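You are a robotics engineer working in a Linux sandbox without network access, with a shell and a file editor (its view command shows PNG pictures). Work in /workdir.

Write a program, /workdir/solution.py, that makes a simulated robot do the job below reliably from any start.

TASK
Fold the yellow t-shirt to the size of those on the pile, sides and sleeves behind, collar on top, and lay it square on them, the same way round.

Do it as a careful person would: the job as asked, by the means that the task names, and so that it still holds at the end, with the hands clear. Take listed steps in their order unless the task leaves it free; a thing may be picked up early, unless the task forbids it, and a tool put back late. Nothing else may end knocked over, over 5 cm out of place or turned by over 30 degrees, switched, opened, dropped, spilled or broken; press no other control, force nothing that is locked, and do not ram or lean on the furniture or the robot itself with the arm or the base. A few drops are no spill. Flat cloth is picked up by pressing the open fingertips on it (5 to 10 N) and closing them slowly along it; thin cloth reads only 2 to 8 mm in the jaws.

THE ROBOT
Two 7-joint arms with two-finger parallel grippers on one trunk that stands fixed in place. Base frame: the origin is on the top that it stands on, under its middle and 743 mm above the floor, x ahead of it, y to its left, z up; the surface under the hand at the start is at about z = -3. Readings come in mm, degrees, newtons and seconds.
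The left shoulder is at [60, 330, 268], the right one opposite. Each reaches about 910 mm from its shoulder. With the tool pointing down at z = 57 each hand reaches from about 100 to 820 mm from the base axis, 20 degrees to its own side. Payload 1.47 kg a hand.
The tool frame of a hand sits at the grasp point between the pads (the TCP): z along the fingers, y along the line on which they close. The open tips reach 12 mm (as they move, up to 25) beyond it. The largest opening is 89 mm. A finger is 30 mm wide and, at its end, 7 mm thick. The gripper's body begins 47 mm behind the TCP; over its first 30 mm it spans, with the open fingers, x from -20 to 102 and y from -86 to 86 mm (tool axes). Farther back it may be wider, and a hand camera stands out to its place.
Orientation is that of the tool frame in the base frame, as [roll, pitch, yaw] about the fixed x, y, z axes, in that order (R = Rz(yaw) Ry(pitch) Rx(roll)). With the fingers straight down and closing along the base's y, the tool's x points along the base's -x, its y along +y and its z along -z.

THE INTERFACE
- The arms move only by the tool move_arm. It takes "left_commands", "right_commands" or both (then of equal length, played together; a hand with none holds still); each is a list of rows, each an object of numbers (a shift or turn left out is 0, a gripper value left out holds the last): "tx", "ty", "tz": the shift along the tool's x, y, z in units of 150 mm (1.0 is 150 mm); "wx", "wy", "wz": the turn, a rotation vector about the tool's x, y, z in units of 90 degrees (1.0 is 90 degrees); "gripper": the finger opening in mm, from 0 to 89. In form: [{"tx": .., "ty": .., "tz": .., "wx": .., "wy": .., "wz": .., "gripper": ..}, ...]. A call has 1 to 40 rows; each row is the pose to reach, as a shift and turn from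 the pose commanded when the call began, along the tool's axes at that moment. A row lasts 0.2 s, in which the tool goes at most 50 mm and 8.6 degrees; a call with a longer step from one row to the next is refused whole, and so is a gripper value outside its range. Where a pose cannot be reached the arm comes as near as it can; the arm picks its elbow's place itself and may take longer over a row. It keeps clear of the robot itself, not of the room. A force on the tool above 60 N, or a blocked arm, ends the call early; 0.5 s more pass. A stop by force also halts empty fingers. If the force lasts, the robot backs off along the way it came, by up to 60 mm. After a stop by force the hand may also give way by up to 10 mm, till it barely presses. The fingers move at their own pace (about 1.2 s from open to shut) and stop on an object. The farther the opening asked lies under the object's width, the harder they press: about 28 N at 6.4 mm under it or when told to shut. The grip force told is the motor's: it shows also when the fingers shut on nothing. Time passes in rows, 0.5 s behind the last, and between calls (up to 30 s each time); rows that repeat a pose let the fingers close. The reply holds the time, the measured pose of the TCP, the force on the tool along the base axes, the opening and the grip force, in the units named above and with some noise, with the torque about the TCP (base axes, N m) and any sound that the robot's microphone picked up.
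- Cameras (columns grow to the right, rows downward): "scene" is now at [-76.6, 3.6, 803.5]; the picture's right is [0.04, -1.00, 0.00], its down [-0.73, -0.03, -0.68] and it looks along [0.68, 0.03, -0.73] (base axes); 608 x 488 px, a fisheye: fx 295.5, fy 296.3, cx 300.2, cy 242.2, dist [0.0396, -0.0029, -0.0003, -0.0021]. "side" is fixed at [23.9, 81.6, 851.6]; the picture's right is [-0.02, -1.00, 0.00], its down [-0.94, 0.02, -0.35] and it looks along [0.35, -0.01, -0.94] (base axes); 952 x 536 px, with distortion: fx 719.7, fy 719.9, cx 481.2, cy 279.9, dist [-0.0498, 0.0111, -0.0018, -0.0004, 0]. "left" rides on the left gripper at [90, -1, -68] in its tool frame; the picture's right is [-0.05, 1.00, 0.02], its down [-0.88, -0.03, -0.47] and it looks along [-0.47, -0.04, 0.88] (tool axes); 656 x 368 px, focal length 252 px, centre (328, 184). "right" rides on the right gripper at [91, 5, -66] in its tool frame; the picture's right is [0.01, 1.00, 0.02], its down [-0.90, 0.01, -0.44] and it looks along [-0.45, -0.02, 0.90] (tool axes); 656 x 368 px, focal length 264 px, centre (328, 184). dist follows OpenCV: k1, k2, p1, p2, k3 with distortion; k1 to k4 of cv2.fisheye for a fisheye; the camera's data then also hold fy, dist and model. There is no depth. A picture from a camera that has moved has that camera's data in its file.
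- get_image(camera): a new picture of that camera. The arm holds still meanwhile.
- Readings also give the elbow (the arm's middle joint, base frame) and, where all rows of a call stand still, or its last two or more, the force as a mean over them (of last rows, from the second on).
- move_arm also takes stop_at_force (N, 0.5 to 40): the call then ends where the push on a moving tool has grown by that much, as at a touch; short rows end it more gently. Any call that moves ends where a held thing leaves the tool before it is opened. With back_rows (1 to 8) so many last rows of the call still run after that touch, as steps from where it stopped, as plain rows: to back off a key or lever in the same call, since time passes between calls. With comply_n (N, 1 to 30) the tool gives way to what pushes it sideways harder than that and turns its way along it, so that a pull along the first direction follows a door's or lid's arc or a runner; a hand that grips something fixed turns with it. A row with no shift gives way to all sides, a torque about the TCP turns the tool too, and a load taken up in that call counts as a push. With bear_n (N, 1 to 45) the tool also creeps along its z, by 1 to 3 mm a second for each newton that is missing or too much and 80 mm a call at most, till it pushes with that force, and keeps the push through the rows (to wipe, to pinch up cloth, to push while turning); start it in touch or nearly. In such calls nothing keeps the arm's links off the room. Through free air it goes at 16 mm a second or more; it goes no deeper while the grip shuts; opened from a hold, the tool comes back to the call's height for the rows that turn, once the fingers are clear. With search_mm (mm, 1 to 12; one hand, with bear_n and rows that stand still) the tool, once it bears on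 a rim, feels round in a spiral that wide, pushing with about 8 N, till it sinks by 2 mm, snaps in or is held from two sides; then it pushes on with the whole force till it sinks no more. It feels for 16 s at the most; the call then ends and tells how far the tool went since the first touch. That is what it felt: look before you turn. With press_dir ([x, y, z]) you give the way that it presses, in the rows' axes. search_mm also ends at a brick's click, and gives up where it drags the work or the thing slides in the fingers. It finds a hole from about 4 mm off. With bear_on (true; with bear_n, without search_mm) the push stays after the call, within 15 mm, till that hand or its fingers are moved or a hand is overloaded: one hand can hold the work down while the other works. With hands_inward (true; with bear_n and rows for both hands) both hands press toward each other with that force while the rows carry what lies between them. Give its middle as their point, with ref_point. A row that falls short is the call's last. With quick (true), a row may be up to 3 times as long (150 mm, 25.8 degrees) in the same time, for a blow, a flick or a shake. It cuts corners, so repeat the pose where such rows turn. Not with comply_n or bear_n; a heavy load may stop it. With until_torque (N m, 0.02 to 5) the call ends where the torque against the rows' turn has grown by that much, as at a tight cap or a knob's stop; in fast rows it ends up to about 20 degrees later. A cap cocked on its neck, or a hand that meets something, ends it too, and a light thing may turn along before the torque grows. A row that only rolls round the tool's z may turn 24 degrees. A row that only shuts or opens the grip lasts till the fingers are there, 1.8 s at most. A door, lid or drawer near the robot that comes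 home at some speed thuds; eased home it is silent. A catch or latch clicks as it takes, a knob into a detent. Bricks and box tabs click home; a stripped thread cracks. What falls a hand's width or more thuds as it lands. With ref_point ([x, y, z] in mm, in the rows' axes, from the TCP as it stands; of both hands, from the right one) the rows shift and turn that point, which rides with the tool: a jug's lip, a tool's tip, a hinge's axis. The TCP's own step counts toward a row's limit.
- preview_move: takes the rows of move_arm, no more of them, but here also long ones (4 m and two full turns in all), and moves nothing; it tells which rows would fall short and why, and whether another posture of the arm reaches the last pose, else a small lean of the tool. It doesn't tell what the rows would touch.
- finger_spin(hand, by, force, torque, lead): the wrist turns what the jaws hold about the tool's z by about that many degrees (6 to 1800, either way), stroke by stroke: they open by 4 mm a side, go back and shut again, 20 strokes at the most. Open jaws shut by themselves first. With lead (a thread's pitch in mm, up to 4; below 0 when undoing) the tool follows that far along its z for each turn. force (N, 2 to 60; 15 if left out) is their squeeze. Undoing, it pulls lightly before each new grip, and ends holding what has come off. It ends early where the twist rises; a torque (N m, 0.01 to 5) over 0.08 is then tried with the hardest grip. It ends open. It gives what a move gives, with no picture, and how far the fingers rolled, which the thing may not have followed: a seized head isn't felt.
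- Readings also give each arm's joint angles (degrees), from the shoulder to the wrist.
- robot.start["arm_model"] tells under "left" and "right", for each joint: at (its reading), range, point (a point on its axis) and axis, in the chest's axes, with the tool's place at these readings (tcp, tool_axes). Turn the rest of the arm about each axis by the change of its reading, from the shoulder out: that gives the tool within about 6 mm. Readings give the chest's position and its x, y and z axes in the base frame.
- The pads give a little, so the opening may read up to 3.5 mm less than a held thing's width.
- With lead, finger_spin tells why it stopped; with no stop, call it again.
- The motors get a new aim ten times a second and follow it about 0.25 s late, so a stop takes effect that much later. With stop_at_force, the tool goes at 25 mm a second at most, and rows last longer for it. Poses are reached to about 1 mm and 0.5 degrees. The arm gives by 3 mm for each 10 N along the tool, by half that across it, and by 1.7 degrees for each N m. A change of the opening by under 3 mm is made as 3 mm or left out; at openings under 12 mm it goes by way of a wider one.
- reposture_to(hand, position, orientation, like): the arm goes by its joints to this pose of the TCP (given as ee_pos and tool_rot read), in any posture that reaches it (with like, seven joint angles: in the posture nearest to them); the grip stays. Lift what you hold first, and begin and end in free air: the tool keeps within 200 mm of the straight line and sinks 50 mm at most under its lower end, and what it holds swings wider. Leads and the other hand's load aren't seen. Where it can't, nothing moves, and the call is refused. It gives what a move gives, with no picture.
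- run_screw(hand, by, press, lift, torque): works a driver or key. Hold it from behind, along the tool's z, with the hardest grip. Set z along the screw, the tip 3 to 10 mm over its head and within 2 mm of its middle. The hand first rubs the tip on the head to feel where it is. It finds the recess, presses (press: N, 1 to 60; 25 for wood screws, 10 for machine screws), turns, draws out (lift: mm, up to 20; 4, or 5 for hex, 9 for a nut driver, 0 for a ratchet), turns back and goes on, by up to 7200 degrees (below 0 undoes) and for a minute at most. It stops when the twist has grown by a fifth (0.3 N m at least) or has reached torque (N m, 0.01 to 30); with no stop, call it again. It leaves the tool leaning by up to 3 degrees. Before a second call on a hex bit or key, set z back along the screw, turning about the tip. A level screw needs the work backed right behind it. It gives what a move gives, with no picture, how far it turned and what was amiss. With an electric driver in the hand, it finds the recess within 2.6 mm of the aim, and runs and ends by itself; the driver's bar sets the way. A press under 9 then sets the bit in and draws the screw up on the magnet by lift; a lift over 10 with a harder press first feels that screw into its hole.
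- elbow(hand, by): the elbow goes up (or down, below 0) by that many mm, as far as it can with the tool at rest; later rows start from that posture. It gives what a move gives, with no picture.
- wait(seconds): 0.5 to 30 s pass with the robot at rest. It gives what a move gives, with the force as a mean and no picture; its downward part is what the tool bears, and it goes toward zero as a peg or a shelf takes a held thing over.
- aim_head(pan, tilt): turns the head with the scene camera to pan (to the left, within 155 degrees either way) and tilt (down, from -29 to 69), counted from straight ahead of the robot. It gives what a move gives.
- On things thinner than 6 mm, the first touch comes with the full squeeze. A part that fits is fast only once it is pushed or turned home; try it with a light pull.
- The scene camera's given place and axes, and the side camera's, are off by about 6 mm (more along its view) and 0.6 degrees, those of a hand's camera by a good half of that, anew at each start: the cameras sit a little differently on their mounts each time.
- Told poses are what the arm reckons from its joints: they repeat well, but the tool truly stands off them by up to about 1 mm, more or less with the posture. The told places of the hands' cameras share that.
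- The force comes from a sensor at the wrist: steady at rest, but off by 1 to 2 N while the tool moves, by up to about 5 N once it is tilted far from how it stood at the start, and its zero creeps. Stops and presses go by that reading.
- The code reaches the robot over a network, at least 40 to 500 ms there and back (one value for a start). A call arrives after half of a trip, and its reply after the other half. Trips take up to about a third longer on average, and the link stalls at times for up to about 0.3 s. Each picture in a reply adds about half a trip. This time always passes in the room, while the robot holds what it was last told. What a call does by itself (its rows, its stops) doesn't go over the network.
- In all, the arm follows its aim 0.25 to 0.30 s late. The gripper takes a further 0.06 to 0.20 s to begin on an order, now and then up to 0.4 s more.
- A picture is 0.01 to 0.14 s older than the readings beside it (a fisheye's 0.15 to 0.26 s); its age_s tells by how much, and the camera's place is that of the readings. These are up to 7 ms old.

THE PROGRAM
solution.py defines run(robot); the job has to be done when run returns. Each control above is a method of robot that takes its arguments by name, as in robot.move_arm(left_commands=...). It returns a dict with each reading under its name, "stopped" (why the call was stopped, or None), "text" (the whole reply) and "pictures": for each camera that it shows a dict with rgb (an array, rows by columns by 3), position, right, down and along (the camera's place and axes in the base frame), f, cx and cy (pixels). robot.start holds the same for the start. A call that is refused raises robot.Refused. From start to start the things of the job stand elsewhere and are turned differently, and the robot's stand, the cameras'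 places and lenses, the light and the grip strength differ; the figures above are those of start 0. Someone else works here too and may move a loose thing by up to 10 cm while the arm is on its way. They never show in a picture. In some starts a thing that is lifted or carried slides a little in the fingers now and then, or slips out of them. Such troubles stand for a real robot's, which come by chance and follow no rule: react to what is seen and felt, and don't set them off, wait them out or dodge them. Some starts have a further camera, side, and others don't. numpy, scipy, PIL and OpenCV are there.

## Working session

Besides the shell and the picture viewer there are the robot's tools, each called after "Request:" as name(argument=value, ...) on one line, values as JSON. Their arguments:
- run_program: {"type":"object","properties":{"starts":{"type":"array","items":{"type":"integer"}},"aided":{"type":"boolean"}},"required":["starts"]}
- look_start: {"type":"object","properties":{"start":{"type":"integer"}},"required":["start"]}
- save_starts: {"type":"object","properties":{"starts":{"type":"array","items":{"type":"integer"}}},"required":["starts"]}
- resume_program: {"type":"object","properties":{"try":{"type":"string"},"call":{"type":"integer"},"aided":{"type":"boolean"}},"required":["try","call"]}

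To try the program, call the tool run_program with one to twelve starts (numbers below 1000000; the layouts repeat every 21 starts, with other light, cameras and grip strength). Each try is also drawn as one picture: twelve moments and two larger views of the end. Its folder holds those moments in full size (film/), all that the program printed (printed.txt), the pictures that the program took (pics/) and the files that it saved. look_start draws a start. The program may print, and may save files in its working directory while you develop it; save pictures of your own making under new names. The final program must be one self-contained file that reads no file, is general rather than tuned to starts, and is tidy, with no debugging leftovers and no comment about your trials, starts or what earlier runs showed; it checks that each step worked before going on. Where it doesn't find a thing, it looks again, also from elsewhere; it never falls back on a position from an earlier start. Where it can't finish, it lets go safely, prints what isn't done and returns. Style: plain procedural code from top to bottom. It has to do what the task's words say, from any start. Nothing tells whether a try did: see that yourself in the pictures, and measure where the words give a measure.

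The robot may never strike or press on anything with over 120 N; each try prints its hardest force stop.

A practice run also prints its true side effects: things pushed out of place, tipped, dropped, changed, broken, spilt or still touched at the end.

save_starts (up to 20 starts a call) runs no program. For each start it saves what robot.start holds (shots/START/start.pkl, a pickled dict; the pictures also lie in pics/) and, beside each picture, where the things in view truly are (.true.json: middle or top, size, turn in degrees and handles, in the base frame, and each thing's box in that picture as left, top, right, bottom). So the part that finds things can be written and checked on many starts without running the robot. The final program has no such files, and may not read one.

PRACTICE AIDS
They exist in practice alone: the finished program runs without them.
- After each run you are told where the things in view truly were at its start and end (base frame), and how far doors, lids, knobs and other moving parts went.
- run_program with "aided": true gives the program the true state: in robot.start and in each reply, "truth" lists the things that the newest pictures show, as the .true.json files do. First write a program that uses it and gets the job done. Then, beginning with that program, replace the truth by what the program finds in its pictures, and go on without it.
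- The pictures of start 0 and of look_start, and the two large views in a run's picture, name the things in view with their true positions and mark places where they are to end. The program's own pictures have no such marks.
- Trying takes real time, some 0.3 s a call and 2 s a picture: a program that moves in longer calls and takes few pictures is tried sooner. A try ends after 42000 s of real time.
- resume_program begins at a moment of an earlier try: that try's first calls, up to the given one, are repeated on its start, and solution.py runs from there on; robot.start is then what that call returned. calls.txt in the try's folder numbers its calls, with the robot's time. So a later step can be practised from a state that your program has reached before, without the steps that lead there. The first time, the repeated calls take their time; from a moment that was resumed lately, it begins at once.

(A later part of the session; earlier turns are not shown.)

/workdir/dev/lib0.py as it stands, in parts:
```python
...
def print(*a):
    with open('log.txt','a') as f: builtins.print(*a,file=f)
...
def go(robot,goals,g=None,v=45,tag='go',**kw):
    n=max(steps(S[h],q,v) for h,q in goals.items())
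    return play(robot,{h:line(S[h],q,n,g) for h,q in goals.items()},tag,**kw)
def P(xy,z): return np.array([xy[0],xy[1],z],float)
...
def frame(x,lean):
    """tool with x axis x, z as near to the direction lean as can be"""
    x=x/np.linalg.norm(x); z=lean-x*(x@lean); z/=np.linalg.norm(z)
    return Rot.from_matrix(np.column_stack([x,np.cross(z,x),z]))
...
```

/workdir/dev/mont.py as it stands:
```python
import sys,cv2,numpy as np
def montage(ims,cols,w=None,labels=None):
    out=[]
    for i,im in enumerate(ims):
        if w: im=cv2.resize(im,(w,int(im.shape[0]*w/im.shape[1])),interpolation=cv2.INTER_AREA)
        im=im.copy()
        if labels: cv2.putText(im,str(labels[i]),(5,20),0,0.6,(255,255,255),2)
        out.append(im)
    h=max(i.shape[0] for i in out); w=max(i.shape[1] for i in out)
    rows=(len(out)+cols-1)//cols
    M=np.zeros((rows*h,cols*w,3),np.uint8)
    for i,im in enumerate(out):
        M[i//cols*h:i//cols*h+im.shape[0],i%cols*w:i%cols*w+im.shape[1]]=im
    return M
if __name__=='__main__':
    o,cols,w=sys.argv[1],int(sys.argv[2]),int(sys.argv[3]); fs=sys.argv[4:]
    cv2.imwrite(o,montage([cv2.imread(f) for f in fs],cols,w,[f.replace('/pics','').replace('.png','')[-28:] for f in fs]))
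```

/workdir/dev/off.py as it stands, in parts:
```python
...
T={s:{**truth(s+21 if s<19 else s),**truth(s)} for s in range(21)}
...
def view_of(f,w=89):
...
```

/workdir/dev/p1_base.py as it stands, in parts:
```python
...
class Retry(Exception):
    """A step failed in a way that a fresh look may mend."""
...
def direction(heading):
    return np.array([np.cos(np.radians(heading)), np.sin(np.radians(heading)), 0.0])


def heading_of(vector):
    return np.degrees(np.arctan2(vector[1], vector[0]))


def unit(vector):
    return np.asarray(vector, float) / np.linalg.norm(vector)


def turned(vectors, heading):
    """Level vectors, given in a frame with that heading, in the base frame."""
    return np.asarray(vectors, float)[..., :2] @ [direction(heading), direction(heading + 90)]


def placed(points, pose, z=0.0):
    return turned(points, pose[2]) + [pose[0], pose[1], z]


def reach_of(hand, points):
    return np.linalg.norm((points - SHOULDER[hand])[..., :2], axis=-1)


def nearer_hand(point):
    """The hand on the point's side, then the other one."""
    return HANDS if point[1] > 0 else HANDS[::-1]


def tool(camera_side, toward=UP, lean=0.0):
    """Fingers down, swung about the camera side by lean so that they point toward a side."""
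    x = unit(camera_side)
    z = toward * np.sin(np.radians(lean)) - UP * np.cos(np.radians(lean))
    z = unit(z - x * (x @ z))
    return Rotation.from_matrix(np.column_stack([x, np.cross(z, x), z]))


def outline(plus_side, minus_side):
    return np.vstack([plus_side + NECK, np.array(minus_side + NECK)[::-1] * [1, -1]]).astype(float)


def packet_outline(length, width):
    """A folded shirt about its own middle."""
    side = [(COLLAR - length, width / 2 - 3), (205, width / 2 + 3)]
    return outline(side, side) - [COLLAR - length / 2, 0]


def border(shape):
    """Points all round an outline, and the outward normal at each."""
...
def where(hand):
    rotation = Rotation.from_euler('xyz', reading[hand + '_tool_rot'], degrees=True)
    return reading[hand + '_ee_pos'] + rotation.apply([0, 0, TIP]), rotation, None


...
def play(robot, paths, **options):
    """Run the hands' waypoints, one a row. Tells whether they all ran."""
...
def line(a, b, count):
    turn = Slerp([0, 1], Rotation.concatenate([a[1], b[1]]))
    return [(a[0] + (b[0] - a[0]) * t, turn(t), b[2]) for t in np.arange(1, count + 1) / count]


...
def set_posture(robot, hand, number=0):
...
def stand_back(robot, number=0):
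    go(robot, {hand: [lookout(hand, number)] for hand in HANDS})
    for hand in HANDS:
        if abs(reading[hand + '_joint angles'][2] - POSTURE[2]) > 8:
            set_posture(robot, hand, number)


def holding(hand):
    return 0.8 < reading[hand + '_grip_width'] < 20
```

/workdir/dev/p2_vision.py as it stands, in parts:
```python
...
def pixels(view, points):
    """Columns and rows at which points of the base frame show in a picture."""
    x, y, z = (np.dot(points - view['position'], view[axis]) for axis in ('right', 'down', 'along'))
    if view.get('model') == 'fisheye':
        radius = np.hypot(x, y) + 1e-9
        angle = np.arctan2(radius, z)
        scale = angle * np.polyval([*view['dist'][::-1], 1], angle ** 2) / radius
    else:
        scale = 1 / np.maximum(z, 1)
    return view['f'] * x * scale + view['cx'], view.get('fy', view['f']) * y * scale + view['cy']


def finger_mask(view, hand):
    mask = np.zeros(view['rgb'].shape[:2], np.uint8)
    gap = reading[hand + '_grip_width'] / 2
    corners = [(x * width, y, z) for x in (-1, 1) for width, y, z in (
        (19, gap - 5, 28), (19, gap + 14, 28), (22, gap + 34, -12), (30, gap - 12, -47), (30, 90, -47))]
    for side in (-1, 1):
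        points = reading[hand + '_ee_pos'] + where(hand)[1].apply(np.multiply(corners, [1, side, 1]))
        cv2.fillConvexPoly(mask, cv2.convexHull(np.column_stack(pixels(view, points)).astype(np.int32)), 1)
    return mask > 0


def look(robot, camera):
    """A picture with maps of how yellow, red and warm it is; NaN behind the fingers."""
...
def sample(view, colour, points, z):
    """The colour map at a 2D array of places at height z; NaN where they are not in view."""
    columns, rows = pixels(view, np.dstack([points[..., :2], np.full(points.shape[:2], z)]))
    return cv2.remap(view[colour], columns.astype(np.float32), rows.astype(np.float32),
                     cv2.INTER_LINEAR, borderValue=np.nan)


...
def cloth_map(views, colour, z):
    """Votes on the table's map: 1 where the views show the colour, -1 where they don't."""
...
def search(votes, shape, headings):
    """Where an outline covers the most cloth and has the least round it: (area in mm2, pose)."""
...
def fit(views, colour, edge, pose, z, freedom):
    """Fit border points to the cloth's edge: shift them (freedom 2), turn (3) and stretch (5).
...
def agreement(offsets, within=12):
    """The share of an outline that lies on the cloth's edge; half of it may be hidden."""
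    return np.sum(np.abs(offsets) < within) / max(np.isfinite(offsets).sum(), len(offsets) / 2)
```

View /workdir/dev/m1.png

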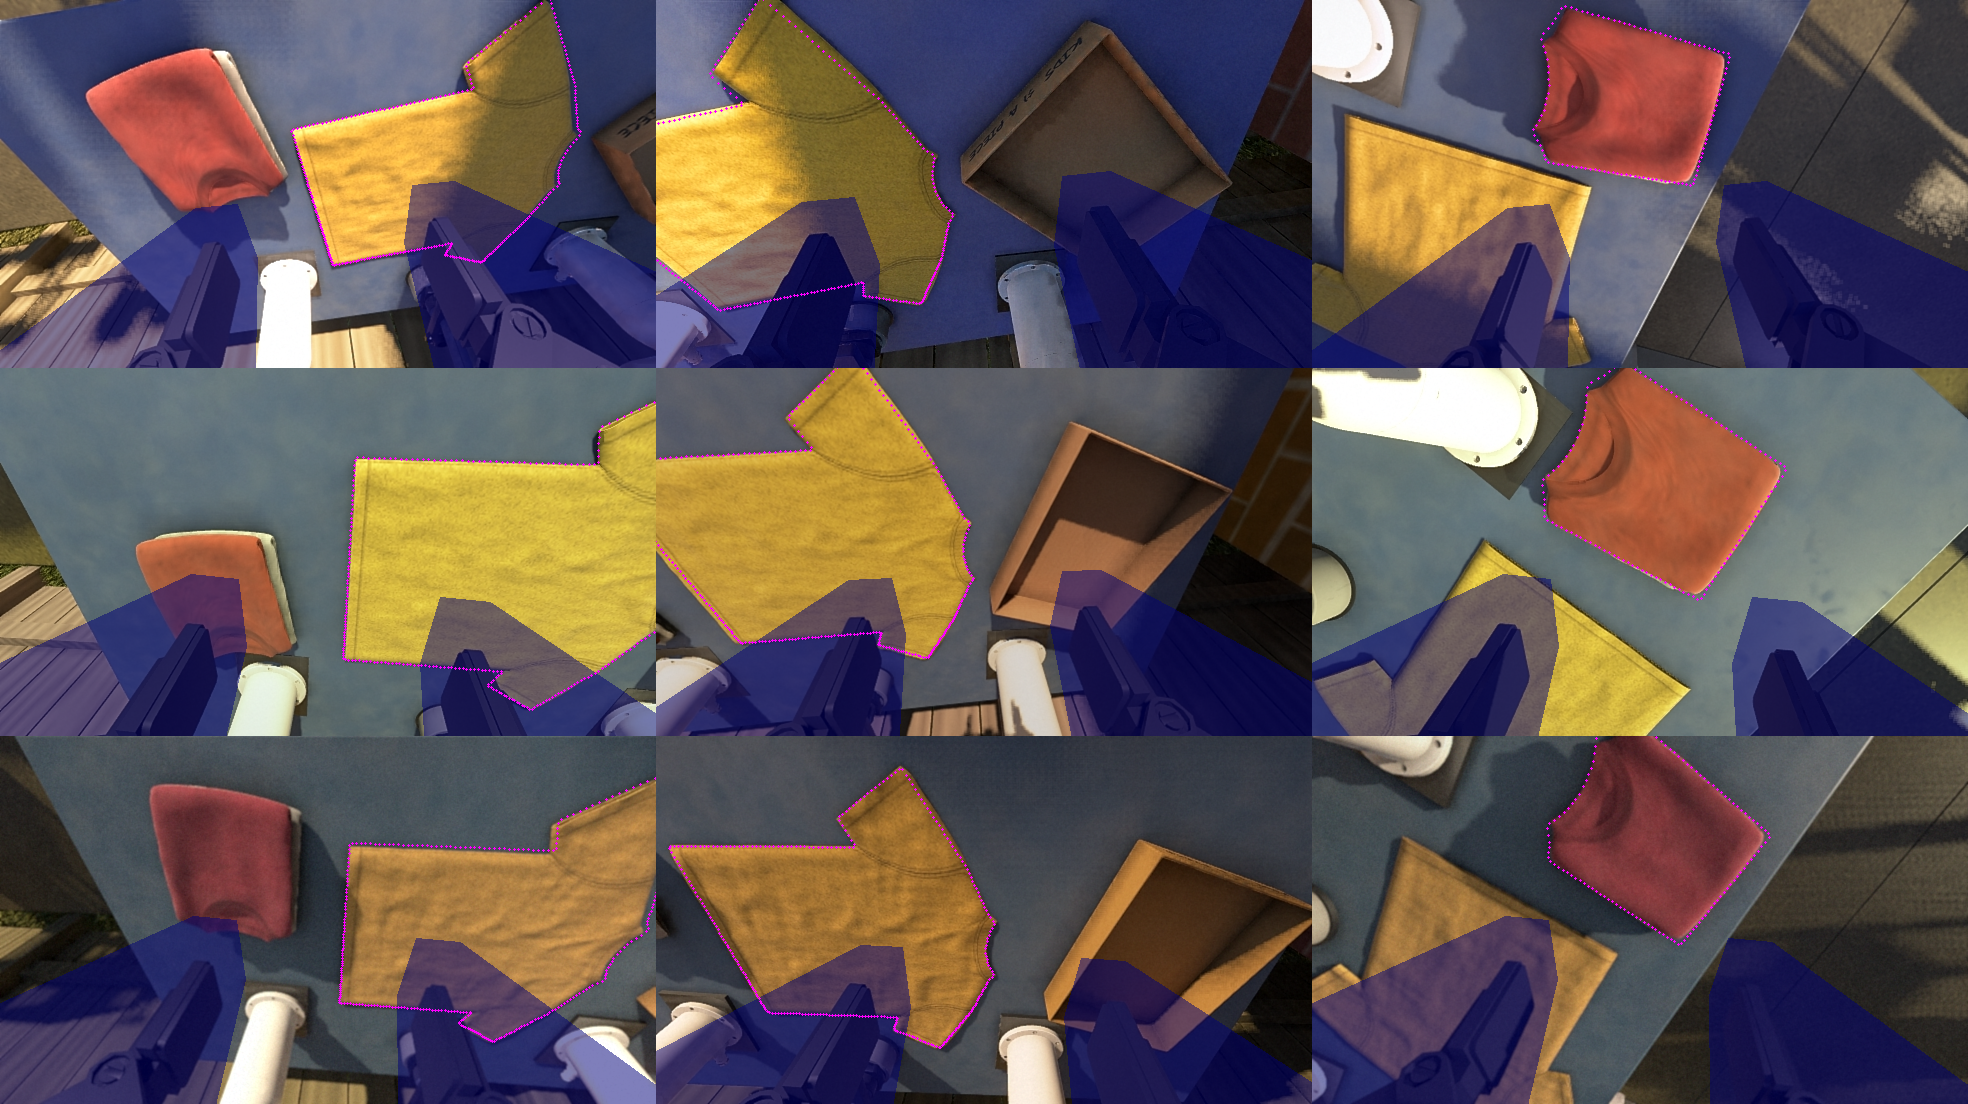

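```bash
cd /workdir/dev; python3 - <<'EOF'
s=open('p2_vision.py').read()
s=s.replace("""    corners = [(x * width, y, z) for x in (-1, 1) for width, y, z in (
        (19, gap - 5, 28), (19, gap + 14, 28), (22, gap + 34, -12), (30, gap - 12, -47), (30, 90, -47))]
""","""    end = 27 - 13 * (gap / 44.5) ** 2
    corners = [(x * width, y, z) for x in (-1, 1) for width, y, z in (
        (16, gap - 5, end), (16, gap + 12, end), (20, gap - 12, -47), (20, gap + 50, -47))]
""")
open('p2_vision.py','w').write(s)
EOF
cat > p3_steps.py <<'EOF'
def look_down(robot, hand, pose, z):
    """A picture from straight above a folded shirt."""
    view = look(robot, hand)
    back = where(hand)[1].inv()
    mount = back.apply(view['position'] - where(hand)[0])
    pitch = np.arccos(back.apply(view['along'])[2]) - np.radians(7)
    side = direction(pose[2] + 90)
    if side @ unit(np.array([pose[0], pose[1], 0]) + SHOULDER[hand]) < 0:
        side = -side
    rotation = tool(side * np.cos(pitch) + UP * np.sin(pitch))
    go(robot, {hand: [([pose[0], pose[1], z + 330] - rotation.apply(mount), rotation, 89)]})
    return look(robot, hand)


def make_room(robot, hand):
    go(robot, {hand: [(np.array([450, 1.3 * SHOULDER[hand][1], 270]), tool(direction(0)), None)]})


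# ---------------------------------------------------------------- the pile

PILE_SIZE = np.array([220.0, 175.0])     # a first guess, which the fit stretches


def fit_packet(view, colour, pose, z):
    """A folded shirt near a pose, whichever way round it lies: pose, size, offsets."""
    shape = packet_outline(*PILE_SIZE)
    _, pose = search(cloth_map([view], colour, z), shape, pose[2] + np.arange(-45, 46, 5))
    fits = [fit([view], colour, border(shape), pose + [0, 0, turn], z, 5) for turn in (0, 180)]
    pose, stretch, offsets = min(fits, key=lambda found: np.abs(np.nan_to_num(found[2], nan=4)).mean())
    return pose, stretch * PILE_SIZE, offsets


def feel_height(robot, hand, spot):
    rotation = tool(where(hand)[1].apply([1, 0, 0]) * [1, 1, 0])
    go(robot, {hand: [(spot + UP * 110, rotation, 30)]})
    if go(robot, {hand: [(spot, rotation, None)]}, step=10, stop_at_force=3):
        raise Retry('the pile was not felt where it was seen')
    height = where(hand)[0][2]
    go(robot, {hand: [(spot + UP * 110, rotation, None)]})
    return height


def measure_pile(robot, views, top=None):
    area, pose = search(cloth_map(views, 'red', 30), packet_outline(*PILE_SIZE), range(0, 180, 6))
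    if area < 0.25 * PILE_SIZE.prod():
        raise Retry('the pile is not in sight')
    hand = nearer_hand(pose)[0]
    view = look_down(robot, hand, pose, 40)
    if top is None:
        middle = placed([0, 0], fit_packet(view, 'red', pose, 30)[0])
        top = feel_height(robot, hand, middle + 55 * unit(middle - SHOULDER[hand]))
    pose, size, offsets = fit_packet(view, 'red', pose, top - 8)
    if agreement(offsets) < 0.7:
        raise Retry('the outline of the pile is not clear')
    return {'pose': pose, 'size': size, 'top': top}


# --------------------------------------------------------------- the shirt

FLAT, ONE_SIDE, STRIP, PACKET = range(4)
STAGES = ('still spread out', 'folded on one side only', 'not folded in half', 'folded but not on the pile')
GAP = 10                                 # from the cloth's edge to the outer finger
SIDE_BITE, HEM_BITE, FOLD_BITE = 31, 46, 40
SIDE_LEAN, HEM_LEAN, LAY_LEAN = 15, 18, 45
HEM_THICK = 4
WIDTHS = (-4, 16)
RUN_UP = 145


def stage_outlines(pile):
    length, width = pile['size']
    folded = [(HEM, width / 2 - 3), (205, width / 2 + 6)]
    return [outline(OPEN_SIDE, OPEN_SIDE), outline(folded, OPEN_SIDE), outline(folded, folded),
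            packet_outline(length + 5, width + 8)]


def find_shirt(views, pile, floor, heading):
    """How far the shirt is folded and where it lies. Once folded it keeps its heading."""
    votes = cloth_map(views, 'yellow', floor + 6)
    shapes = stage_outlines(pile)
    headings = np.arange(0, 360, 5) if heading is None else heading + np.arange(-50, 51, 5)
    found = [search(votes, shape, headings) for shape in shapes]
    stage = int(np.argmax([area for area, _ in found]))
    pose, stretch, offsets = fit(views[:2], 'yellow', border(shapes[stage]), found[stage][1],
                                 floor + (3, 4, 7, 14)[stage], 5)
    if agreement(offsets, 15) < 0.6:
        raise Retry('the shirt is not in sight, or lies in no shape that can be folded')
    return {'stage': stage, 'pose': pose, 'shape': shapes[stage], 'stretch': stretch, 'offsets': offsets}


def pinch(robot, shirt, spots, floor, bite, thickness=0):
    """Take the cloth's edge at each hand's spot: (point, inward, camera side) in the shirt's frame.

    One finger presses on the cloth and stays put; the other sweeps the edge up against it.
    """
    pose, opening = shirt['pose'], bite + GAP
    lean = np.degrees(np.arcsin(thickness / opening))
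    inward = {hand: turned(way, pose[2]) for hand, (_, way, _) in spots.items()}
    rotation = {hand: tool(turned(side, pose[2]), inward[hand], lean) for hand, (_, _, side) in spots.items()}
    aim = {hand: placed(point * shirt['stretch'], pose, floor) + inward[hand] * (bite - opening / 2)
           for hand, (point, _, _) in spots.items()}
    if not go(robot, {hand: [(aim[hand] + UP * (58 + 2 * thickness), rotation[hand], opening)] for hand in spots}):
        raise Retry('the edge of the shirt is out of reach')

    points, normals = border(shirt['shape'])
    for hand, (point, way, _) in spots.items():
        near = np.linalg.norm(points - point, axis=1) < 65
        seen, _, offsets = fit([look(robot, hand)], 'yellow', (points[near] * shirt['stretch'], normals[near]),
                               pose, floor + 3 + thickness, 2)
        if agreement(offsets, 10) < 0.6 or np.linalg.norm(seen - pose) > 20:
            raise Retry('the edge of the shirt is not where it was seen')
        aim[hand] = aim[hand] + seen - pose

    go(robot, {hand: [(aim[hand] + UP * height, rotation[hand], None) for height in (40, 12 + thickness / 2)]
               for hand in spots}, step=16)
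    for _ in range(3):
        play(robot, {hand: [where(hand)] * 5 for hand in spots}, bear_n=7)
        if all(reading[hand + '_force'][2] > 4 for hand in spots):
            break
    openings = [*range(opening - 4, 11, -4), 0, 0, 0]
    if not play(robot, {hand: [(where(hand)[0] + inward[hand] * (opening - gap) / 2, where(hand)[1], gap)
                               for gap in openings] for hand in spots}, bear_n=7):
        play(robot, {hand: [(*where(hand)[:2], 0)] for hand in spots}, bear_n=7)
    if not all(map(holding, spots)):
        raise Retry('the fingers closed beside the cloth')


def arc(start, way, span, camera_side, lean, height, landing, count):
    """Waypoints that turn a pinched edge over and set it down span farther along way."""
    path = []
    for angle in np.linspace(0, np.pi, count + 1)[1:]:
        over = 1 - np.cos(angle)
        tips = start + way * span / 2 * over + UP * (5 + height * span / 2 * np.sin(angle) + landing * angle / np.pi)
        side = camera_side - way * (camera_side @ way) * over
        path.append((tips, tool(side, -way, np.interp(angle, (0.9, 2.8), (0, lean))), None))
    return path


def carry(robot, paths):
    """Move held cloth along paths; if that fails, lay it back the way it came."""
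    if play(robot, paths) and all(map(holding, paths)):
        return
    lead = next(iter(paths))
    done = int(np.argmin([np.linalg.norm(tips - where(lead)[0]) for tips, _, _ in paths[lead]]))
    if any(map(holding, paths)):
        go(robot, {hand: [(tips + UP * (0 if holding(hand) else 40), rotation, None)
                          for tips, rotation, _ in path[done::-1]] for hand, path in paths.items()})
    raise Retry('the cloth slipped, or the arm could not follow')


def release(robot, hands, way, opening, rise):
    """Open while moving on, so that the pinched edge falls flat and leaves the fingers."""
    sweep = [(on, min(rise, 4 + on)) for on in (0, 6, 12, 18, 24)]
    sweep += [(29, rise + 5), (34, rise + 10), (44, rise + 20), (44, rise + 40), (44, rise + 70)]
    play(robot, {hand: [(where(hand)[0] + way * on + UP * up, where(hand)[1], opening) for on, up in sweep]
                 for hand in hands})


def side_spots(pose, sign):
    """Where the hands take one side: at the corner of the hem, and at the cuff."""
    corner, _, cuff_start, cuff_end, _ = np.array(OPEN_SIDE, float) * [1, sign]
    cuff = unit(cuff_end - cuff_start)
    hem_hand, cuff_hand = nearer_hand(-direction(pose[2]))
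    return {hem_hand: (corner + [20, 0], np.array([0, -sign]), np.array([1, 0])),
            cuff_hand: (cuff_end - 29 * cuff, sign * np.array([cuff[1], -cuff[0]]), -cuff)}


def choose_place(views, shirt, pile, floor):
    """A pose on the table at which the near side is in reach and the shirt touches nothing."""
    def covered(corners, margin):
        mask = cv2.fillPoly(np.zeros(MAP.shape[:2], np.uint8),
                            [np.round((corners[:, :2] - MAP[0, 0]) / CELL)[:, ::-1].astype(np.int32)], 1)
        return cv2.distanceTransform(1 - mask, cv2.DIST_L2, 5) * CELL <= margin

    shirt_corners = placed(shirt['shape'] * shirt['stretch'], shirt['pose'])
    pile_corners = placed(packet_outline(*pile['size']), pile['pose'])
    table_end = max(shirt_corners[:, 0].max(), pile_corners[:, 0].max())
    bare = ~covered(shirt_corners, 12) & (MAP[..., 0] > 130) & (MAP[..., 0] < table_end - 20)
    taken = covered(pile_corners, 10)
    for view in views[:2]:
        warmth = sample(view, 'warm', MAP, floor)
        warm = bare & (warmth > max(np.nanmedian(warmth[bare]) + 0.5, 0.3))
        taken |= cv2.morphologyEx(warm.astype(np.uint8), cv2.MORPH_OPEN, np.ones((2, 2))) > 0
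    room = cv2.distanceTransform(1 - taken.astype(np.uint8), cv2.DIST_L2, 5) * CELL

    needs_room = np.vstack([border(shirt['shape'])[0][::3], [(HEM - 22, 0), (COLLAR + 25, 0)]])
    strip = stage_outlines(pile)[STRIP]

    def cost(pose):
        clear = []
        for share in (0.5, 0.75, 1):
            cells = (placed(needs_room, shirt['pose'] + (pose - shirt['pose']) * share)[:, :2] - MAP[0, 0]) / CELL
            clear.append(room[tuple(np.clip(np.round(cells), 0, np.subtract(room.shape, 1)).astype(int).T)].min())
        wants = [12 - clear[0], 16 - clear[1], 25 - clear[2], 2 * (placed(strip, pose)[:, 0].max() - table_end - 5)]
        for sign in (1, -1):
            for hand, (point, _, _) in side_spots(pose, sign).items():
                radius = reach_of(hand, placed(point, pose))
                wants += [245 - radius, 3 * (225 - radius), 2 * (radius - 700)]
        change = pose - shirt['pose']
        return np.sum(np.maximum(wants, 0) ** 2) + np.sum((change / [40, 20, 2]) ** 2)

    return min((np.array([x, y, shirt['pose'][2] + turn]) for x in range(400, 461, 10)
                for y in range(-100, 101, 10) for turn in range(-24, 25, 3)), key=cost)


def fold_side(robot, shirt, pile, floor, sign, place=None):
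    """Fold a side and its sleeve onto the back, first drawing the shirt to place. Gives the table's height."""
    spots = side_spots(shirt['pose'], sign)
    pinch(robot, shirt, spots, floor, SIDE_BITE)
    floor = np.mean([where(hand)[0][2] for hand in HANDS]) - 2.5
    pose = shirt['pose'] if place is None else place
    crease = np.array([(HEM, pile['size'][1] / 2 + WIDTHS[0]), (205, pile['size'][1] / 2 + WIDTHS[1])]) * [1, sign]
    along = unit(crease[1] - crease[0])
    across = sign * np.array([along[1], -along[0]])
    way = turned(across, pose[2])
    paths = {}
    for hand, (point, inward, side) in spots.items():
        tips, rotation, _ = where(hand)
        start = placed(turned(tips[:2] - shirt['pose'][:2], -shirt['pose'][2]), pose, floor)
        side = turned(side, pose[2])
        span = 2 * (crease[0] - point - inward * SIDE_BITE) @ across
        paths[hand] = arc(start, way, span, side, SIDE_LEAN, 0.85, 10, 16)
        if place is not None:
            lifted = (tips + UP * 8, rotation, None)
            paths[hand] = [lifted] + line(lifted, (start + UP * 10, tool(side), None), 11) + paths[hand]
            paths[hand].insert(12, paths[hand][11])
    carry(robot, paths)
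    release(robot, HANDS, way, 36, 4)
    return floor


def fold_in_half(robot, shirt, pile, floor):
    """Fold the hem up to the collar, leaving the collar's half as long as the pile."""
    way = direction(shirt['pose'][2])
    hand, idle = nearer_hand(way)
    side = np.array([0, np.sign(-way[1])])
    make_room(robot, idle)
    pinch(robot, shirt, {hand: (np.array([HEM, 0]), np.array([1, 0]), side)}, floor, HEM_BITE, HEM_THICK)
    hem_half = (COLLAR - HEM) * shirt['stretch'][0] - pile['size'][0] - 16
    start = where(hand)[0] * [1, 1, 0] + UP * floor
    carry(robot, {hand: arc(start, way, 2 * (hem_half - HEM_BITE), turned(side, shirt['pose'][2]),
                            HEM_LEAN, 0.92, 26, 24)})
    release(robot, [hand], way, 50, 4)


def lay_on_pile(robot, shirt, pile, floor):
    """Lift the packet by its fold, hang it behind the pile and draw it forward onto it."""
    hand, idle = nearer_hand(pile['pose'])
    make_room(robot, idle)
    view = look_down(robot, hand, shirt['pose'], floor)
    pose, stretch, offsets = fit([view], 'yellow', border(shirt['shape']), shirt['pose'], floor + 12, 5)
    if agreement(offsets, 15) < 0.6:
        raise Retry('the folded shirt is not where it was seen')
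    shirt = dict(shirt, pose=pose, stretch=stretch)
    inward = direction(pose[2])
    side = np.array([0, np.sign(-inward[1])])
    pinch(robot, shirt, {hand: (shirt['shape'][0] * [1, 0], np.array([1, 0]), side)}, floor, FOLD_BITE, 6)

    start = where(hand)[0]
    lift = [(start + inward * on + UP * up, tool(turned(side, pose[2]), inward, lean), None)
            for on, up, lean in ((10, 50, 10), (50, 130, 10), (110, 190, 0), (110, 260, 0))]
    if not (go(robot, {hand: lift}, step=18) and holding(hand)):
        raise Retry('the folded shirt could not be lifted')

    way = -direction(pile['pose'][2])
    side = turned(side, heading_of(way))
    middle = placed([0, 0], pile['pose'], pile['top'])
    if not (go(robot, {hand: [(middle + UP * 250, tool(side, -way, 20), None)]}, step=25) and holding(hand)):
        raise Retry('the folded shirt could not be brought to the pile')
    end = -shirt['shape'][0, 0] * stretch[0] - FOLD_BITE + 11
    drape = [(middle + way * on + UP * up, tool(side, -way, LAY_LEAN), None) for on, up in (
        (-RUN_UP + 20, 230), (-RUN_UP, 175), (-70, 158), (10, 112), (end - 27, 57), (end, 20))]
    if not (go(robot, {hand: drape}, step=15) and holding(hand)):
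        raise Retry('the folded shirt could not be laid down')
    release(robot, [hand], way, 45, 12)


def check_result(robot, pile):
    """What is amiss with the shirt on the pile, or None."""
    view = look_down(robot, nearer_hand(pile['pose'])[0], pile['pose'], pile['top'])
    pose, stretch, offsets = fit([view], 'yellow', border(packet_outline(*pile['size'])), pile['pose'], pile['top'] + 12, 5)
    return None


def let_go(robot):
    """Lower whatever is held, open the fingers and raise the hands."""
    for hand in filter(holding, HANDS):
        tips, rotation, _ = where(hand)
        go(robot, {hand: [(np.minimum(tips, [np.inf, np.inf, 70]), rotation, None)]}, stop_at_force=8)
    play(robot, {hand: [(where(hand)[0] + UP * 6, where(hand)[1], 45)] * 4 for hand in HANDS})
    go(robot, {hand: [(np.maximum(where(hand)[0], [-np.inf, -np.inf, 90]), *where(hand)[1:])] for hand in HANDS})


def run(robot):
    reading.update(robot.start)
    reading.update(robot.aim_head(pan=0, tilt=62))
    waiting = [hand for hand in HANDS if not set_posture(robot, hand)]
    if not all(set_posture(robot, hand) for hand in waiting):
        print('Not done: the arms cannot take up their working posture.')
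        return
    floor, pile, heading, failures = -3.0, None, None, 0
    for _ in range(9):
        try:
            stand_back(robot, failures % len(LOOKOUTS))
            views = [look(robot, camera) for camera in (*HANDS, 'scene')]
            if pile is None:
                pile = measure_pile(robot, views)
                stand_back(robot)
            shirt = find_shirt(views, pile, floor, heading)
            heading = shirt['pose'][2]
            if shirt['stage'] == FLAT:
                floor = fold_side(robot, shirt, pile, floor, 1, choose_place(views, shirt, pile, floor))
            elif shirt['stage'] == ONE_SIDE:
                floor = fold_side(robot, shirt, pile, floor, -1)
            elif shirt['stage'] == STRIP:
                fold_in_half(robot, shirt, pile, floor)
            else:
                pile = measure_pile(robot, views, pile['top'])
                lay_on_pile(robot, shirt, pile, floor)
                check_result(robot, pile)
                break
            failures = 0
        except (Retry, robot.Refused) as reason:
            print(reason)
            failures += 1
            let_go(robot)
            if failures > 2:
                break
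    stand_back(robot)
EOF
cat > wrap.py <<'EOF'


# ======== development wrapper ========
import builtins, time, pickle, traceback, sys
_T0=time.time(); _P=[]
def log(*a):
    with open('log.txt','a') as f: builtins.print(*a,file=f)
def _fmt(x):
    if isinstance(x,dict): return {k:_fmt(v) for k,v in x.items() if k!='shape'}
    if isinstance(x,(tuple,list)): return [_fmt(v) for v in x]
    if isinstance(x,np.ndarray) and x.size>6: return 'n%d/%d a%.2f a5=%.2f [%.0f,%.0f]'%(np.isfinite(x).sum(),x.size,agreement(x),agreement(x,5),np.nanmin(np.r_[x,0]),np.nanmax(np.r_[x,0]))
    if isinstance(x,(np.ndarray,float)): return np.round(x,3 if np.abs(x).max()<2 else 1).tolist()
    return x
def _trace(name):
    f=globals()[name]
    def g(*a,**k):
        r=f(*a,**k); log('  >',name,'in',sys._getframe(1).f_code.co_name,_fmt(r),*(['moved',_fmt(r[0]-a[3])] if name=='fit' else [])); return r
    globals()[name]=g
for _n in ('fit','measure_pile','find_shirt','choose_place','fold_side','check_result'): _trace(_n)
class Spy:
    def __init__(s,robot): s.r=robot; s.start=robot.start; s.Refused=robot.Refused; s.n=0; s.last=None
    def __getattr__(s,name):
        def call(**kw):
            fr=sys._getframe(1)
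            while fr.f_code.co_name in('play','go','look','<listcomp>','<genexpr>','<dictcomp>'): fr=fr.f_back
            try: r=getattr(s.r,name)(**kw)
            except s.Refused as e: log('REFUSED',name,fr.f_code.co_name,e); raise
            s.n+=1
            if name=='preview_move': log(s.n,'preview',r['text'][:200]); return r
            if name=='get_image':
                c=kw['camera']; _P.append({'camera':c,'by':fr.f_code.co_name,'n':s.n,'position':np.array(r['pictures'][c]['position']),**{k:r[k] for k in r if k.startswith(c+'_')}}); pickle.dump(_P,open('pics.pkl','wb'))
                return r
            log(s.n,fr.f_code.co_name,'t=%.0f(%d)'%(r['time_s'],time.time()-_T0),' | '.join('%s %d %d %.1f F%.0f %.0f %.1f w%.1f e%d'%(h[0],*r[h+'_ee_pos'],*r[h+'_force'],r[h+'_grip_width'],r[h+'_elbow'][0]) for h in HANDS if h+'_commands' in kw or kw.get('hand')==h),'STOP '+r['stopped'][:150] if r['stopped'] else '')
            extra=[l for l in r['text'].split('\n') if not l.startswith(('time_s','left_','right_','chest','head','left joints','right joints','stopped'))]
            if extra: log('   !!',extra)
            for t in r.get('truth',[]):
                if t['name'].startswith('yellow'):
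                    m=' '.join(str(np.array(t[k]).astype(int).tolist()).replace(' ','') for k in('centre','own_corners','neck','top_z'))
                    if m!=s.last: log('    shirt',m); s.last=m
            return r
        return call
_run=run
def run(robot):
    try:
        if 'tweak' in globals(): tweak(robot)
        globals().get('experiment',_run)(Spy(robot))
    except Exception: log(traceback.format_exc()); builtins.print('CRASH',traceback.format_exc()[-300:])
EOF
cat > t2.py <<'EOF'
from off import *; import time
ims=[];lab=[]
for d in sorted(glob.glob('../runs/009_*')+glob.glob('../runs/010_*')):
    s=int(d.split('start')[1]); V=[view_of(sorted(glob.glob(d+f'/pics/*{c}.png'))[1]) for c in('left','right','scene')]
    t=T[s%21]['folded red t-shirt']; pile=dict(pose=np.array([*t['centre'][:2],t['yaw']+90]),size=np.array([221,176.]),top=t['foot_top_z'][1])
    t0=time.time(); sh=find_shirt(V,pile,-3,None); p=choose_place(V,sh,pile,-3)
    print(s,sh['stage'],sh['pose'].round(),p.round(),[int(reach_of(h,placed(q[0],p))) for sg in(1,-1) for h,q in side_spots(p,sg).items()],'%.1fs'%(time.time()-t0))
    box=((0,720),(-420,420)); k=.33; im=top(V[2],0,*box,k)
    px=lambda P:np.c_[(420-P[:,1])*k,(720-P[:,0])*k].round().astype(np.int32)
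    cv2.polylines(im,[px(placed(sh['shape'],p)),px(placed(stage_outlines(pile)[2],p))],True,(255,255,255))
    b=T[s%21]['shallow box']; cv2.polylines(im,[px(placed(np.array([[1,1],[1,-1],[-1,-1],[-1,1]])*[110,145],[*b['centre'][:2],b['yaw']])),px(placed(packet_outline(221,176),pile['pose']))],True,(0,255,0))
    ims.append(im); lab.append(s%21)
cv2.imwrite('m1.png',montage(ims,7,None,lab))
for d in sorted(glob.glob('../runs/006_*')):
    fs=sorted(glob.glob(d+'/pics/*.png')); fs=[f for f in fs if 'side' not in f]
    for i,f in enumerate(fs):
        if 'scene' in f and i>8 and 'right' in fs[i-1] and 'left' in fs[i-2]:
            try: sh=find_shirt([view_of(g,40) for g in fs[i-2:i+1]],pile,-4,-90); print(d[8:],sh['stage'],sh['pose'].round(),sh['stretch'].round(3),'%.2f %.2f'%(agreement(sh['offsets']),agreement(sh['offsets'],5)))
            except Retry as e: print(d,e)
EOF
python3 t2.py
```

```text
42 0 [274.  26. 277.] [450.   0. 271.] [566, 682, 253, 277] 1.1s
43 0 [301. -47. 266.] [450. -50. 266.] [599, 653, 287, 248] 1.1s
44 0 [264. -34. 288.] [430. -20. 273.] [541, 663, 245, 243] 1.2s
45 0 [276.  22. 280.] [440. -10. 277.] [531, 687, 244, 248] 1.1s
46 0 [285. -51. 273.] [430. -20. 273.] [545, 661, 246, 245] 1.1s
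47 0 [272. -52. 274.] [440. -20. 274.] [547, 675, 252, 247] 1.1s
48 0 [290. -26. 267.] [420. -30. 267.] [561, 632, 250, 248] 1.2s
49 0 [318.  -9. 272.] [430. -20. 272.] [546, 660, 246, 246] 1.1s
50 0 [313. -12. 280.] [440. -10. 280.] [521, 693, 244, 244] 1.1s
51 0 [317.  45. 271.] [450.  20. 271.] [563, 689, 244, 295] 1.2s
52 0 [292. -42. 267.] [400. -40. 264.] [559, 600, 245, 244] 1.1s
53 0 [301. -40. 274.] [450. -30. 274.] [559, 681, 266, 245] 1.1s
54 0 [293. -16. 277.] [440. -10. 277.] [532, 687, 245, 248] 1.1s
55 0 [312. -49. 272.] [430. -20. 272.] [546, 660, 246, 246] 1.2s
56 0 [279. -16. 273.] [430. -20. 273.] [543, 662, 246, 245] 1.1s
57 0 [294. -33. 287.] [440. -10. 281.] [515, 696, 244, 242] 1.1s
58 0 [302. -71. 270.] [420. -30. 267.] [559, 633, 249, 247] 1.2s
59 0 [330. -60. 268.] [430. -10. 268.] [561, 651, 246, 268] 1.2s
60 0 [302. -56. 261.] [400. -60. 258.] [589, 577, 267, 247] 1.2s
61 0 [278. -54. 277.] [440. -10. 277.] [533, 686, 245, 249] 1.2s
62 0 [277.   8. 270.] [400. -40. 264.] [558, 601, 245, 242] 1.3s
006_start11 1 [437. -23. -87.] [0.992 0.973] 1.00 0.95
006_start11 2 [440. -20. -87.] [0.984 0.979] 1.00 0.99
006_start11 3 [ 447. -123.  -86.] [1.044 0.961] 1.00 0.97
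006_start12 1 [438.  -9. -89.] [0.984 0.963] 1.00 0.97
006_start12 2 [437.  -9. -88.] [0.985 0.979] 0.99 0.93
006_start12 3 [ 442. -119.  -87.] [0.996 0.948] 0.99 0.90
006_start19 1 [419. -23. -87.] [0.98  0.918] 0.93 0.79
006_start19 2 [428. -24. -88.] [0.97  0.864] 0.98 0.83
006_start19 3 [ 435. -127.  -87.] [1.004 0.869] 1.00 0.88
006_start4 1 [436. -29. -87.] [0.988 0.967] 1.00 0.87
006_start4 2 [434. -25. -87.] [0.976 0.99 ] 1.00 0.93
006_start4 3 [ 441. -121.  -90.] [1.051 0.942] 0.97 0.70
006_start5 1 [437. -26. -87.] [0.995 0.971] 1.00 0.98
006_start5 2 [437. -23. -88.] [0.99  0.953] 1.00 0.99
006_start5 3 [ 442. -131.  -87.] [0.998 0.928] 1.00 0.90
006_start6 1 [433. -20. -93.] [0.996 0.992] 1.00 0.98
006_start6 2 [431. -19. -93.] [0.992 1.006] 1.00 1.00
006_start6 3 [ 427. -128.  -92.] [1.011 0.987] 1.00 0.98
```

View /workdir/dev/m1.png

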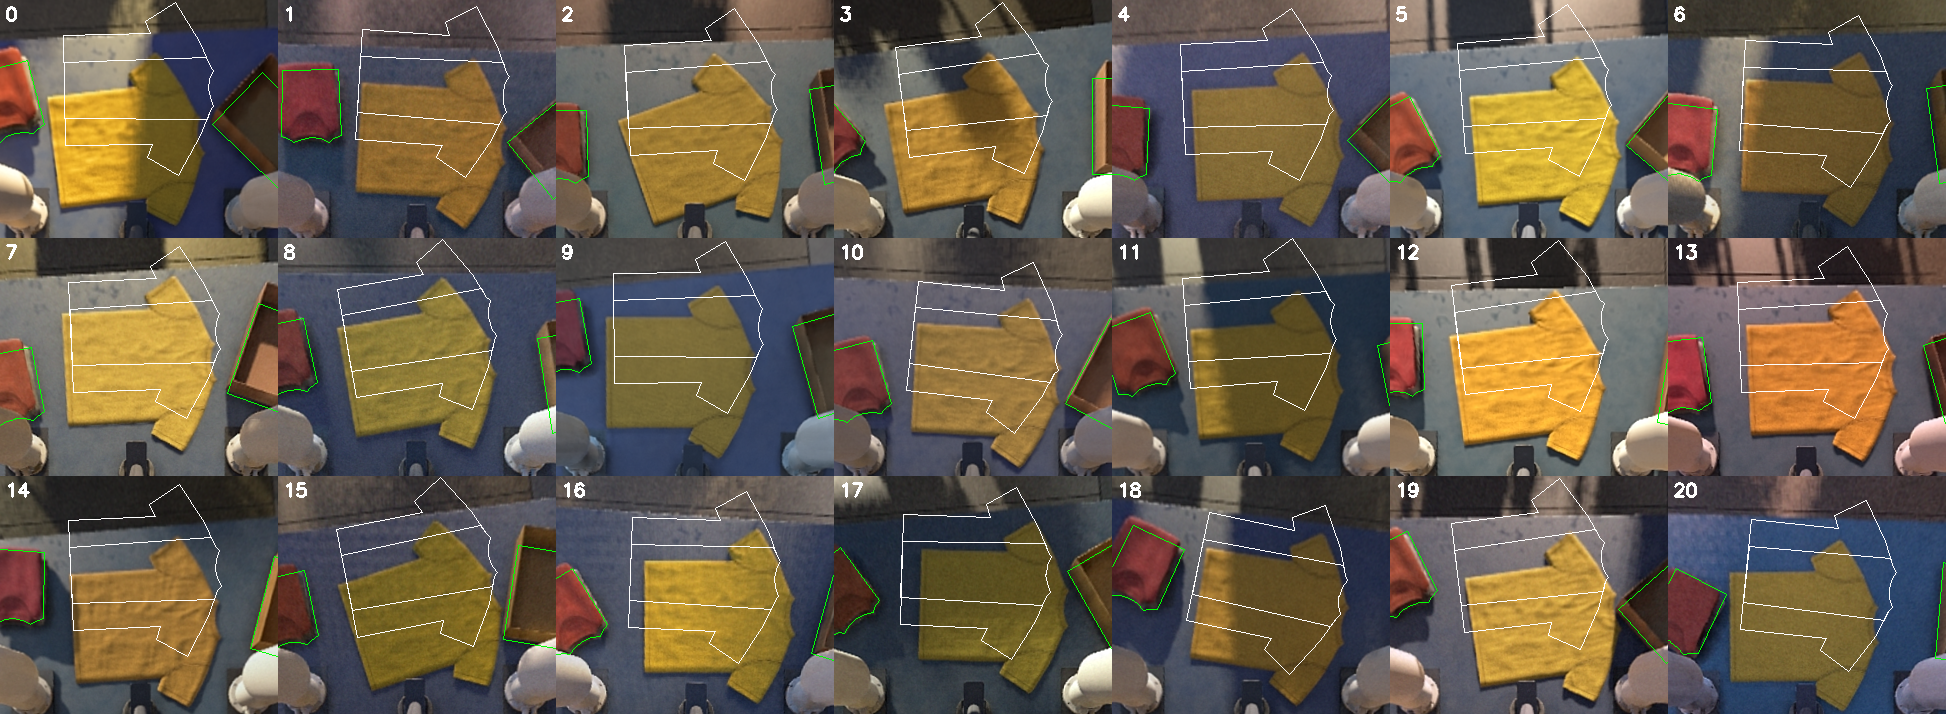

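```bash
cd /workdir/dev; cat p1_base.py p2_vision.py p3_steps.py wrap.py > ../solution.py; python3 -m pyflakes ../solution.py 2>&1 | head
```

```text
python3.13: No module named pyflakes
```

Request:
run_program(starts=[63,64,65,66,70,81], aided=true)

```text
start 63: the program ran to its end; ended at 167 s after 75 calls; force stops 0; side effects: none; picture: runs/011_start63/film.png
truly, at the start (base frame, mm): yellow t-shirt middle [273.0, 17.0, -1.0], its own corners (two of the hem, then the upper outer ends) [[81.0, 227.0, -2.0], [411.0, 267.0, -1.0], [537.0, -67.0, -1.0], [36.0, -126.0, 0.0]], the middle of its top edge [297.0, -184.0, -2.0], 100% lying open; folded red t-shirt middle [411.0, 396.0, 28.0], turned 103.0 degrees; folded grey t-shirt middle [401.0, 384.0, 7.0], turned 100.0 degrees; shallow box middle [323.0, -403.0, 27.0], turned 136.0 degrees
truly, at the end (base frame, mm): yellow t-shirt middle [410.0, 396.0, 54.0], its own corners (two of the hem, then the upper outer ends) [[320.0, 348.0, 45.0], [315.0, 384.0, 47.0], [375.0, 355.0, 72.0], [359.0, 441.0, 51.0]], the middle of its top edge [303.0, 368.0, 39.0], 26% lying open; folded red t-shirt middle [411.0, 396.0, 28.0], turned 103.0 degrees; folded grey t-shirt middle [401.0, 384.0, 7.0], turned 100.0 degrees; shallow box middle [323.0, -403.0, 27.0], turned 136.0 degrees

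start 64: the program ran to its end; ended at 150 s after 77 calls; force stops 0; side effects: none; picture: runs/011_start64/film.png
truly, at the start (base frame, mm): yellow t-shirt middle [294.0, -56.0, -6.0], its own corners (two of the hem, then the upper outer ends) [[141.0, 185.0, -7.0], [473.0, 166.0, -6.0], [539.0, -185.0, -6.0], [35.0, -155.0, -6.0]], the middle of its top edge [282.0, -258.0, -7.0], 100% lying open; folded red t-shirt middle [400.0, 322.0, 23.0], turned 91.0 degrees; folded grey t-shirt middle [388.0, 317.0, 2.0], turned 89.0 degrees; shallow box middle [294.0, -457.0, 22.0], turned 39.0 degrees
truly, at the end (base frame, mm): yellow t-shirt middle [412.0, 333.0, 48.0], its own corners (two of the hem, then the upper outer ends) [[341.0, 312.0, 37.0], [346.0, 347.0, 36.0], [348.0, 297.0, 56.0], [375.0, 397.0, 48.0]], the middle of its top edge [282.0, 339.0, 33.0], 26% lying open; folded red t-shirt middle [400.0, 322.0, 23.0], turned 91.0 degrees; folded grey t-shirt middle [388.0, 317.0, 2.0], turned 89.0 degrees; shallow box middle [294.0, -457.0, 22.0], turned 39.0 degrees

start 65: the program ran to its end; ended at 171 s after 96 calls; force stops 0; side effects: child tee is still touched; pressed on fence with the arm or base; picture: runs/011_start65/film.png
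truly, at the start (base frame, mm): yellow t-shirt middle [266.0, -44.0, -3.0], its own corners (two of the hem, then the upper outer ends) [[34.0, 122.0, -3.0], [350.0, 228.0, -3.0], [541.0, -73.0, -2.0], [63.0, -233.0, -2.0]], the middle of its top edge [330.0, -237.0, -3.0], 100% lying open; folded red t-shirt middle [276.0, 415.0, 26.0], turned 90.0 degrees; folded grey t-shirt middle [266.0, 413.0, 5.0], turned 87.0 degrees
truly, at the end (base frame, mm): yellow t-shirt middle [164.0, 419.0, 43.0], its own corners (two of the hem, then the upper outer ends) [[172.0, 346.0, 16.0], [175.0, 490.0, 12.0], [134.0, 384.0, 3.0], [127.0, 459.0, 21.0]], the middle of its top edge [140.0, 421.0, -1.0], 20% lying open; folded red t-shirt middle [276.0, 415.0, 26.0], turned 90.0 degrees; folded grey t-shirt middle [266.0, 413.0, 5.0], turned 87.0 degrees; shallow box middle [323.0, -478.0, 25.0], turned 99.0 degrees
the folded shirt could not be laid down
the shirt is not in sight, or lies in no shape that can be folded
the folded shirt is not where it was seen

start 66: the program ran to its end; ended at 155 s after 76 calls; force stops 0; side effects: none; picture: runs/011_start66/film.png
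truly, at the start (base frame, mm): yellow t-shirt middle [279.0, 13.0, 0.0], its own corners (two of the hem, then the upper outer ends) [[73.0, 211.0, 0.0], [401.0, 271.0, 0.0], [547.0, -54.0, 1.0], [51.0, -145.0, 1.0]], the middle of its top edge [315.0, -186.0, 0.0], 100% lying open; folded red t-shirt middle [306.0, 454.0, 29.0], turned 129.0 degrees; folded grey t-shirt middle [302.0, 448.0, 8.0], turned 127.0 degrees; shallow box middle [339.0, -473.0, 28.0], turned 90.0 degrees
truly, at the end (base frame, mm): yellow t-shirt middle [311.0, 458.0, 58.0], its own corners (two of the hem, then the upper outer ends) [[267.0, 354.0, 56.0], [215.0, 411.0, 58.0], [293.0, 399.0, 78.0], [251.0, 471.0, 60.0]], the middle of its top edge [231.0, 391.0, 91.0], 27% lying open; folded red t-shirt middle [306.0, 454.0, 29.0], turned 129.0 degrees; shallow box middle [339.0, -473.0, 28.0], turned 90.0 degrees; folded grey t-shirt middle [302.0, 448.0, 8.0], turned 127.0 degrees

start 70: the program ran to its end; ended at 156 s after 86 calls; force stops 0; side effects: none; picture: runs/011_start70/film.png
truly, at the start (base frame, mm): yellow t-shirt middle [323.0, -20.0, 2.0], its own corners (two of the hem, then the upper outer ends) [[145.0, 204.0, 1.0], [478.0, 219.0, 2.0], [580.0, -123.0, 2.0], [76.0, -146.0, 2.0]], the middle of its top edge [332.0, -223.0, 1.0], 100% lying open; shallow box middle [351.0, -418.0, 29.0], turned 71.0 degrees; folded red t-shirt middle [267.0, 391.0, 30.0], turned 100.0 degrees; folded grey t-shirt middle [255.0, 382.0, 9.0], turned 97.0 degrees
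truly, at the end (base frame, mm): yellow t-shirt middle [269.0, 395.0, 56.0], its own corners (two of the hem, then the upper outer ends) [[193.0, 351.0, 47.0], [209.0, 366.0, 53.0], [216.0, 319.0, 61.0], [210.0, 446.0, 54.0]], the middle of its top edge [147.0, 378.0, 35.0], 26% lying open; shallow box middle [351.0, -418.0, 29.0], turned 71.0 degrees; folded red t-shirt middle [267.0, 391.0, 30.0], turned 100.0 degrees; folded grey t-shirt middle [255.0, 382.0, 9.0], turned 97.0 degrees
the edge of the shirt is not where it was seen

start 81: the program ran to its end; ended at 155 s after 77 calls; force stops 0; side effects: none; picture: runs/011_start81/film.png
truly, at the start (base frame, mm): yellow t-shirt middle [298.0, -67.0, -4.0], its own corners (two of the hem, then the upper outer ends) [[168.0, 187.0, -5.0], [497.0, 138.0, -4.0], [531.0, -218.0, -4.0], [32.0, -143.0, -4.0]], the middle of its top edge [268.0, -267.0, -5.0], 100% lying open; folded red t-shirt middle [436.0, 327.0, 25.0], turned 64.0 degrees; folded grey t-shirt middle [426.0, 326.0, 4.0], turned 61.0 degrees
truly, at the end (base frame, mm): yellow t-shirt middle [453.0, 318.0, 50.0], its own corners (two of the hem, then the upper outer ends) [[378.0, 325.0, 40.0], [396.0, 380.0, 48.0], [378.0, 286.0, 52.0], [419.0, 382.0, 57.0]], the middle of its top edge [347.0, 372.0, 37.0], 27% lying open; folded red t-shirt middle [436.0, 327.0, 25.0], turned 64.0 degrees; folded grey t-shirt middle [426.0, 326.0, 4.0], turned 61.0 degrees
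```

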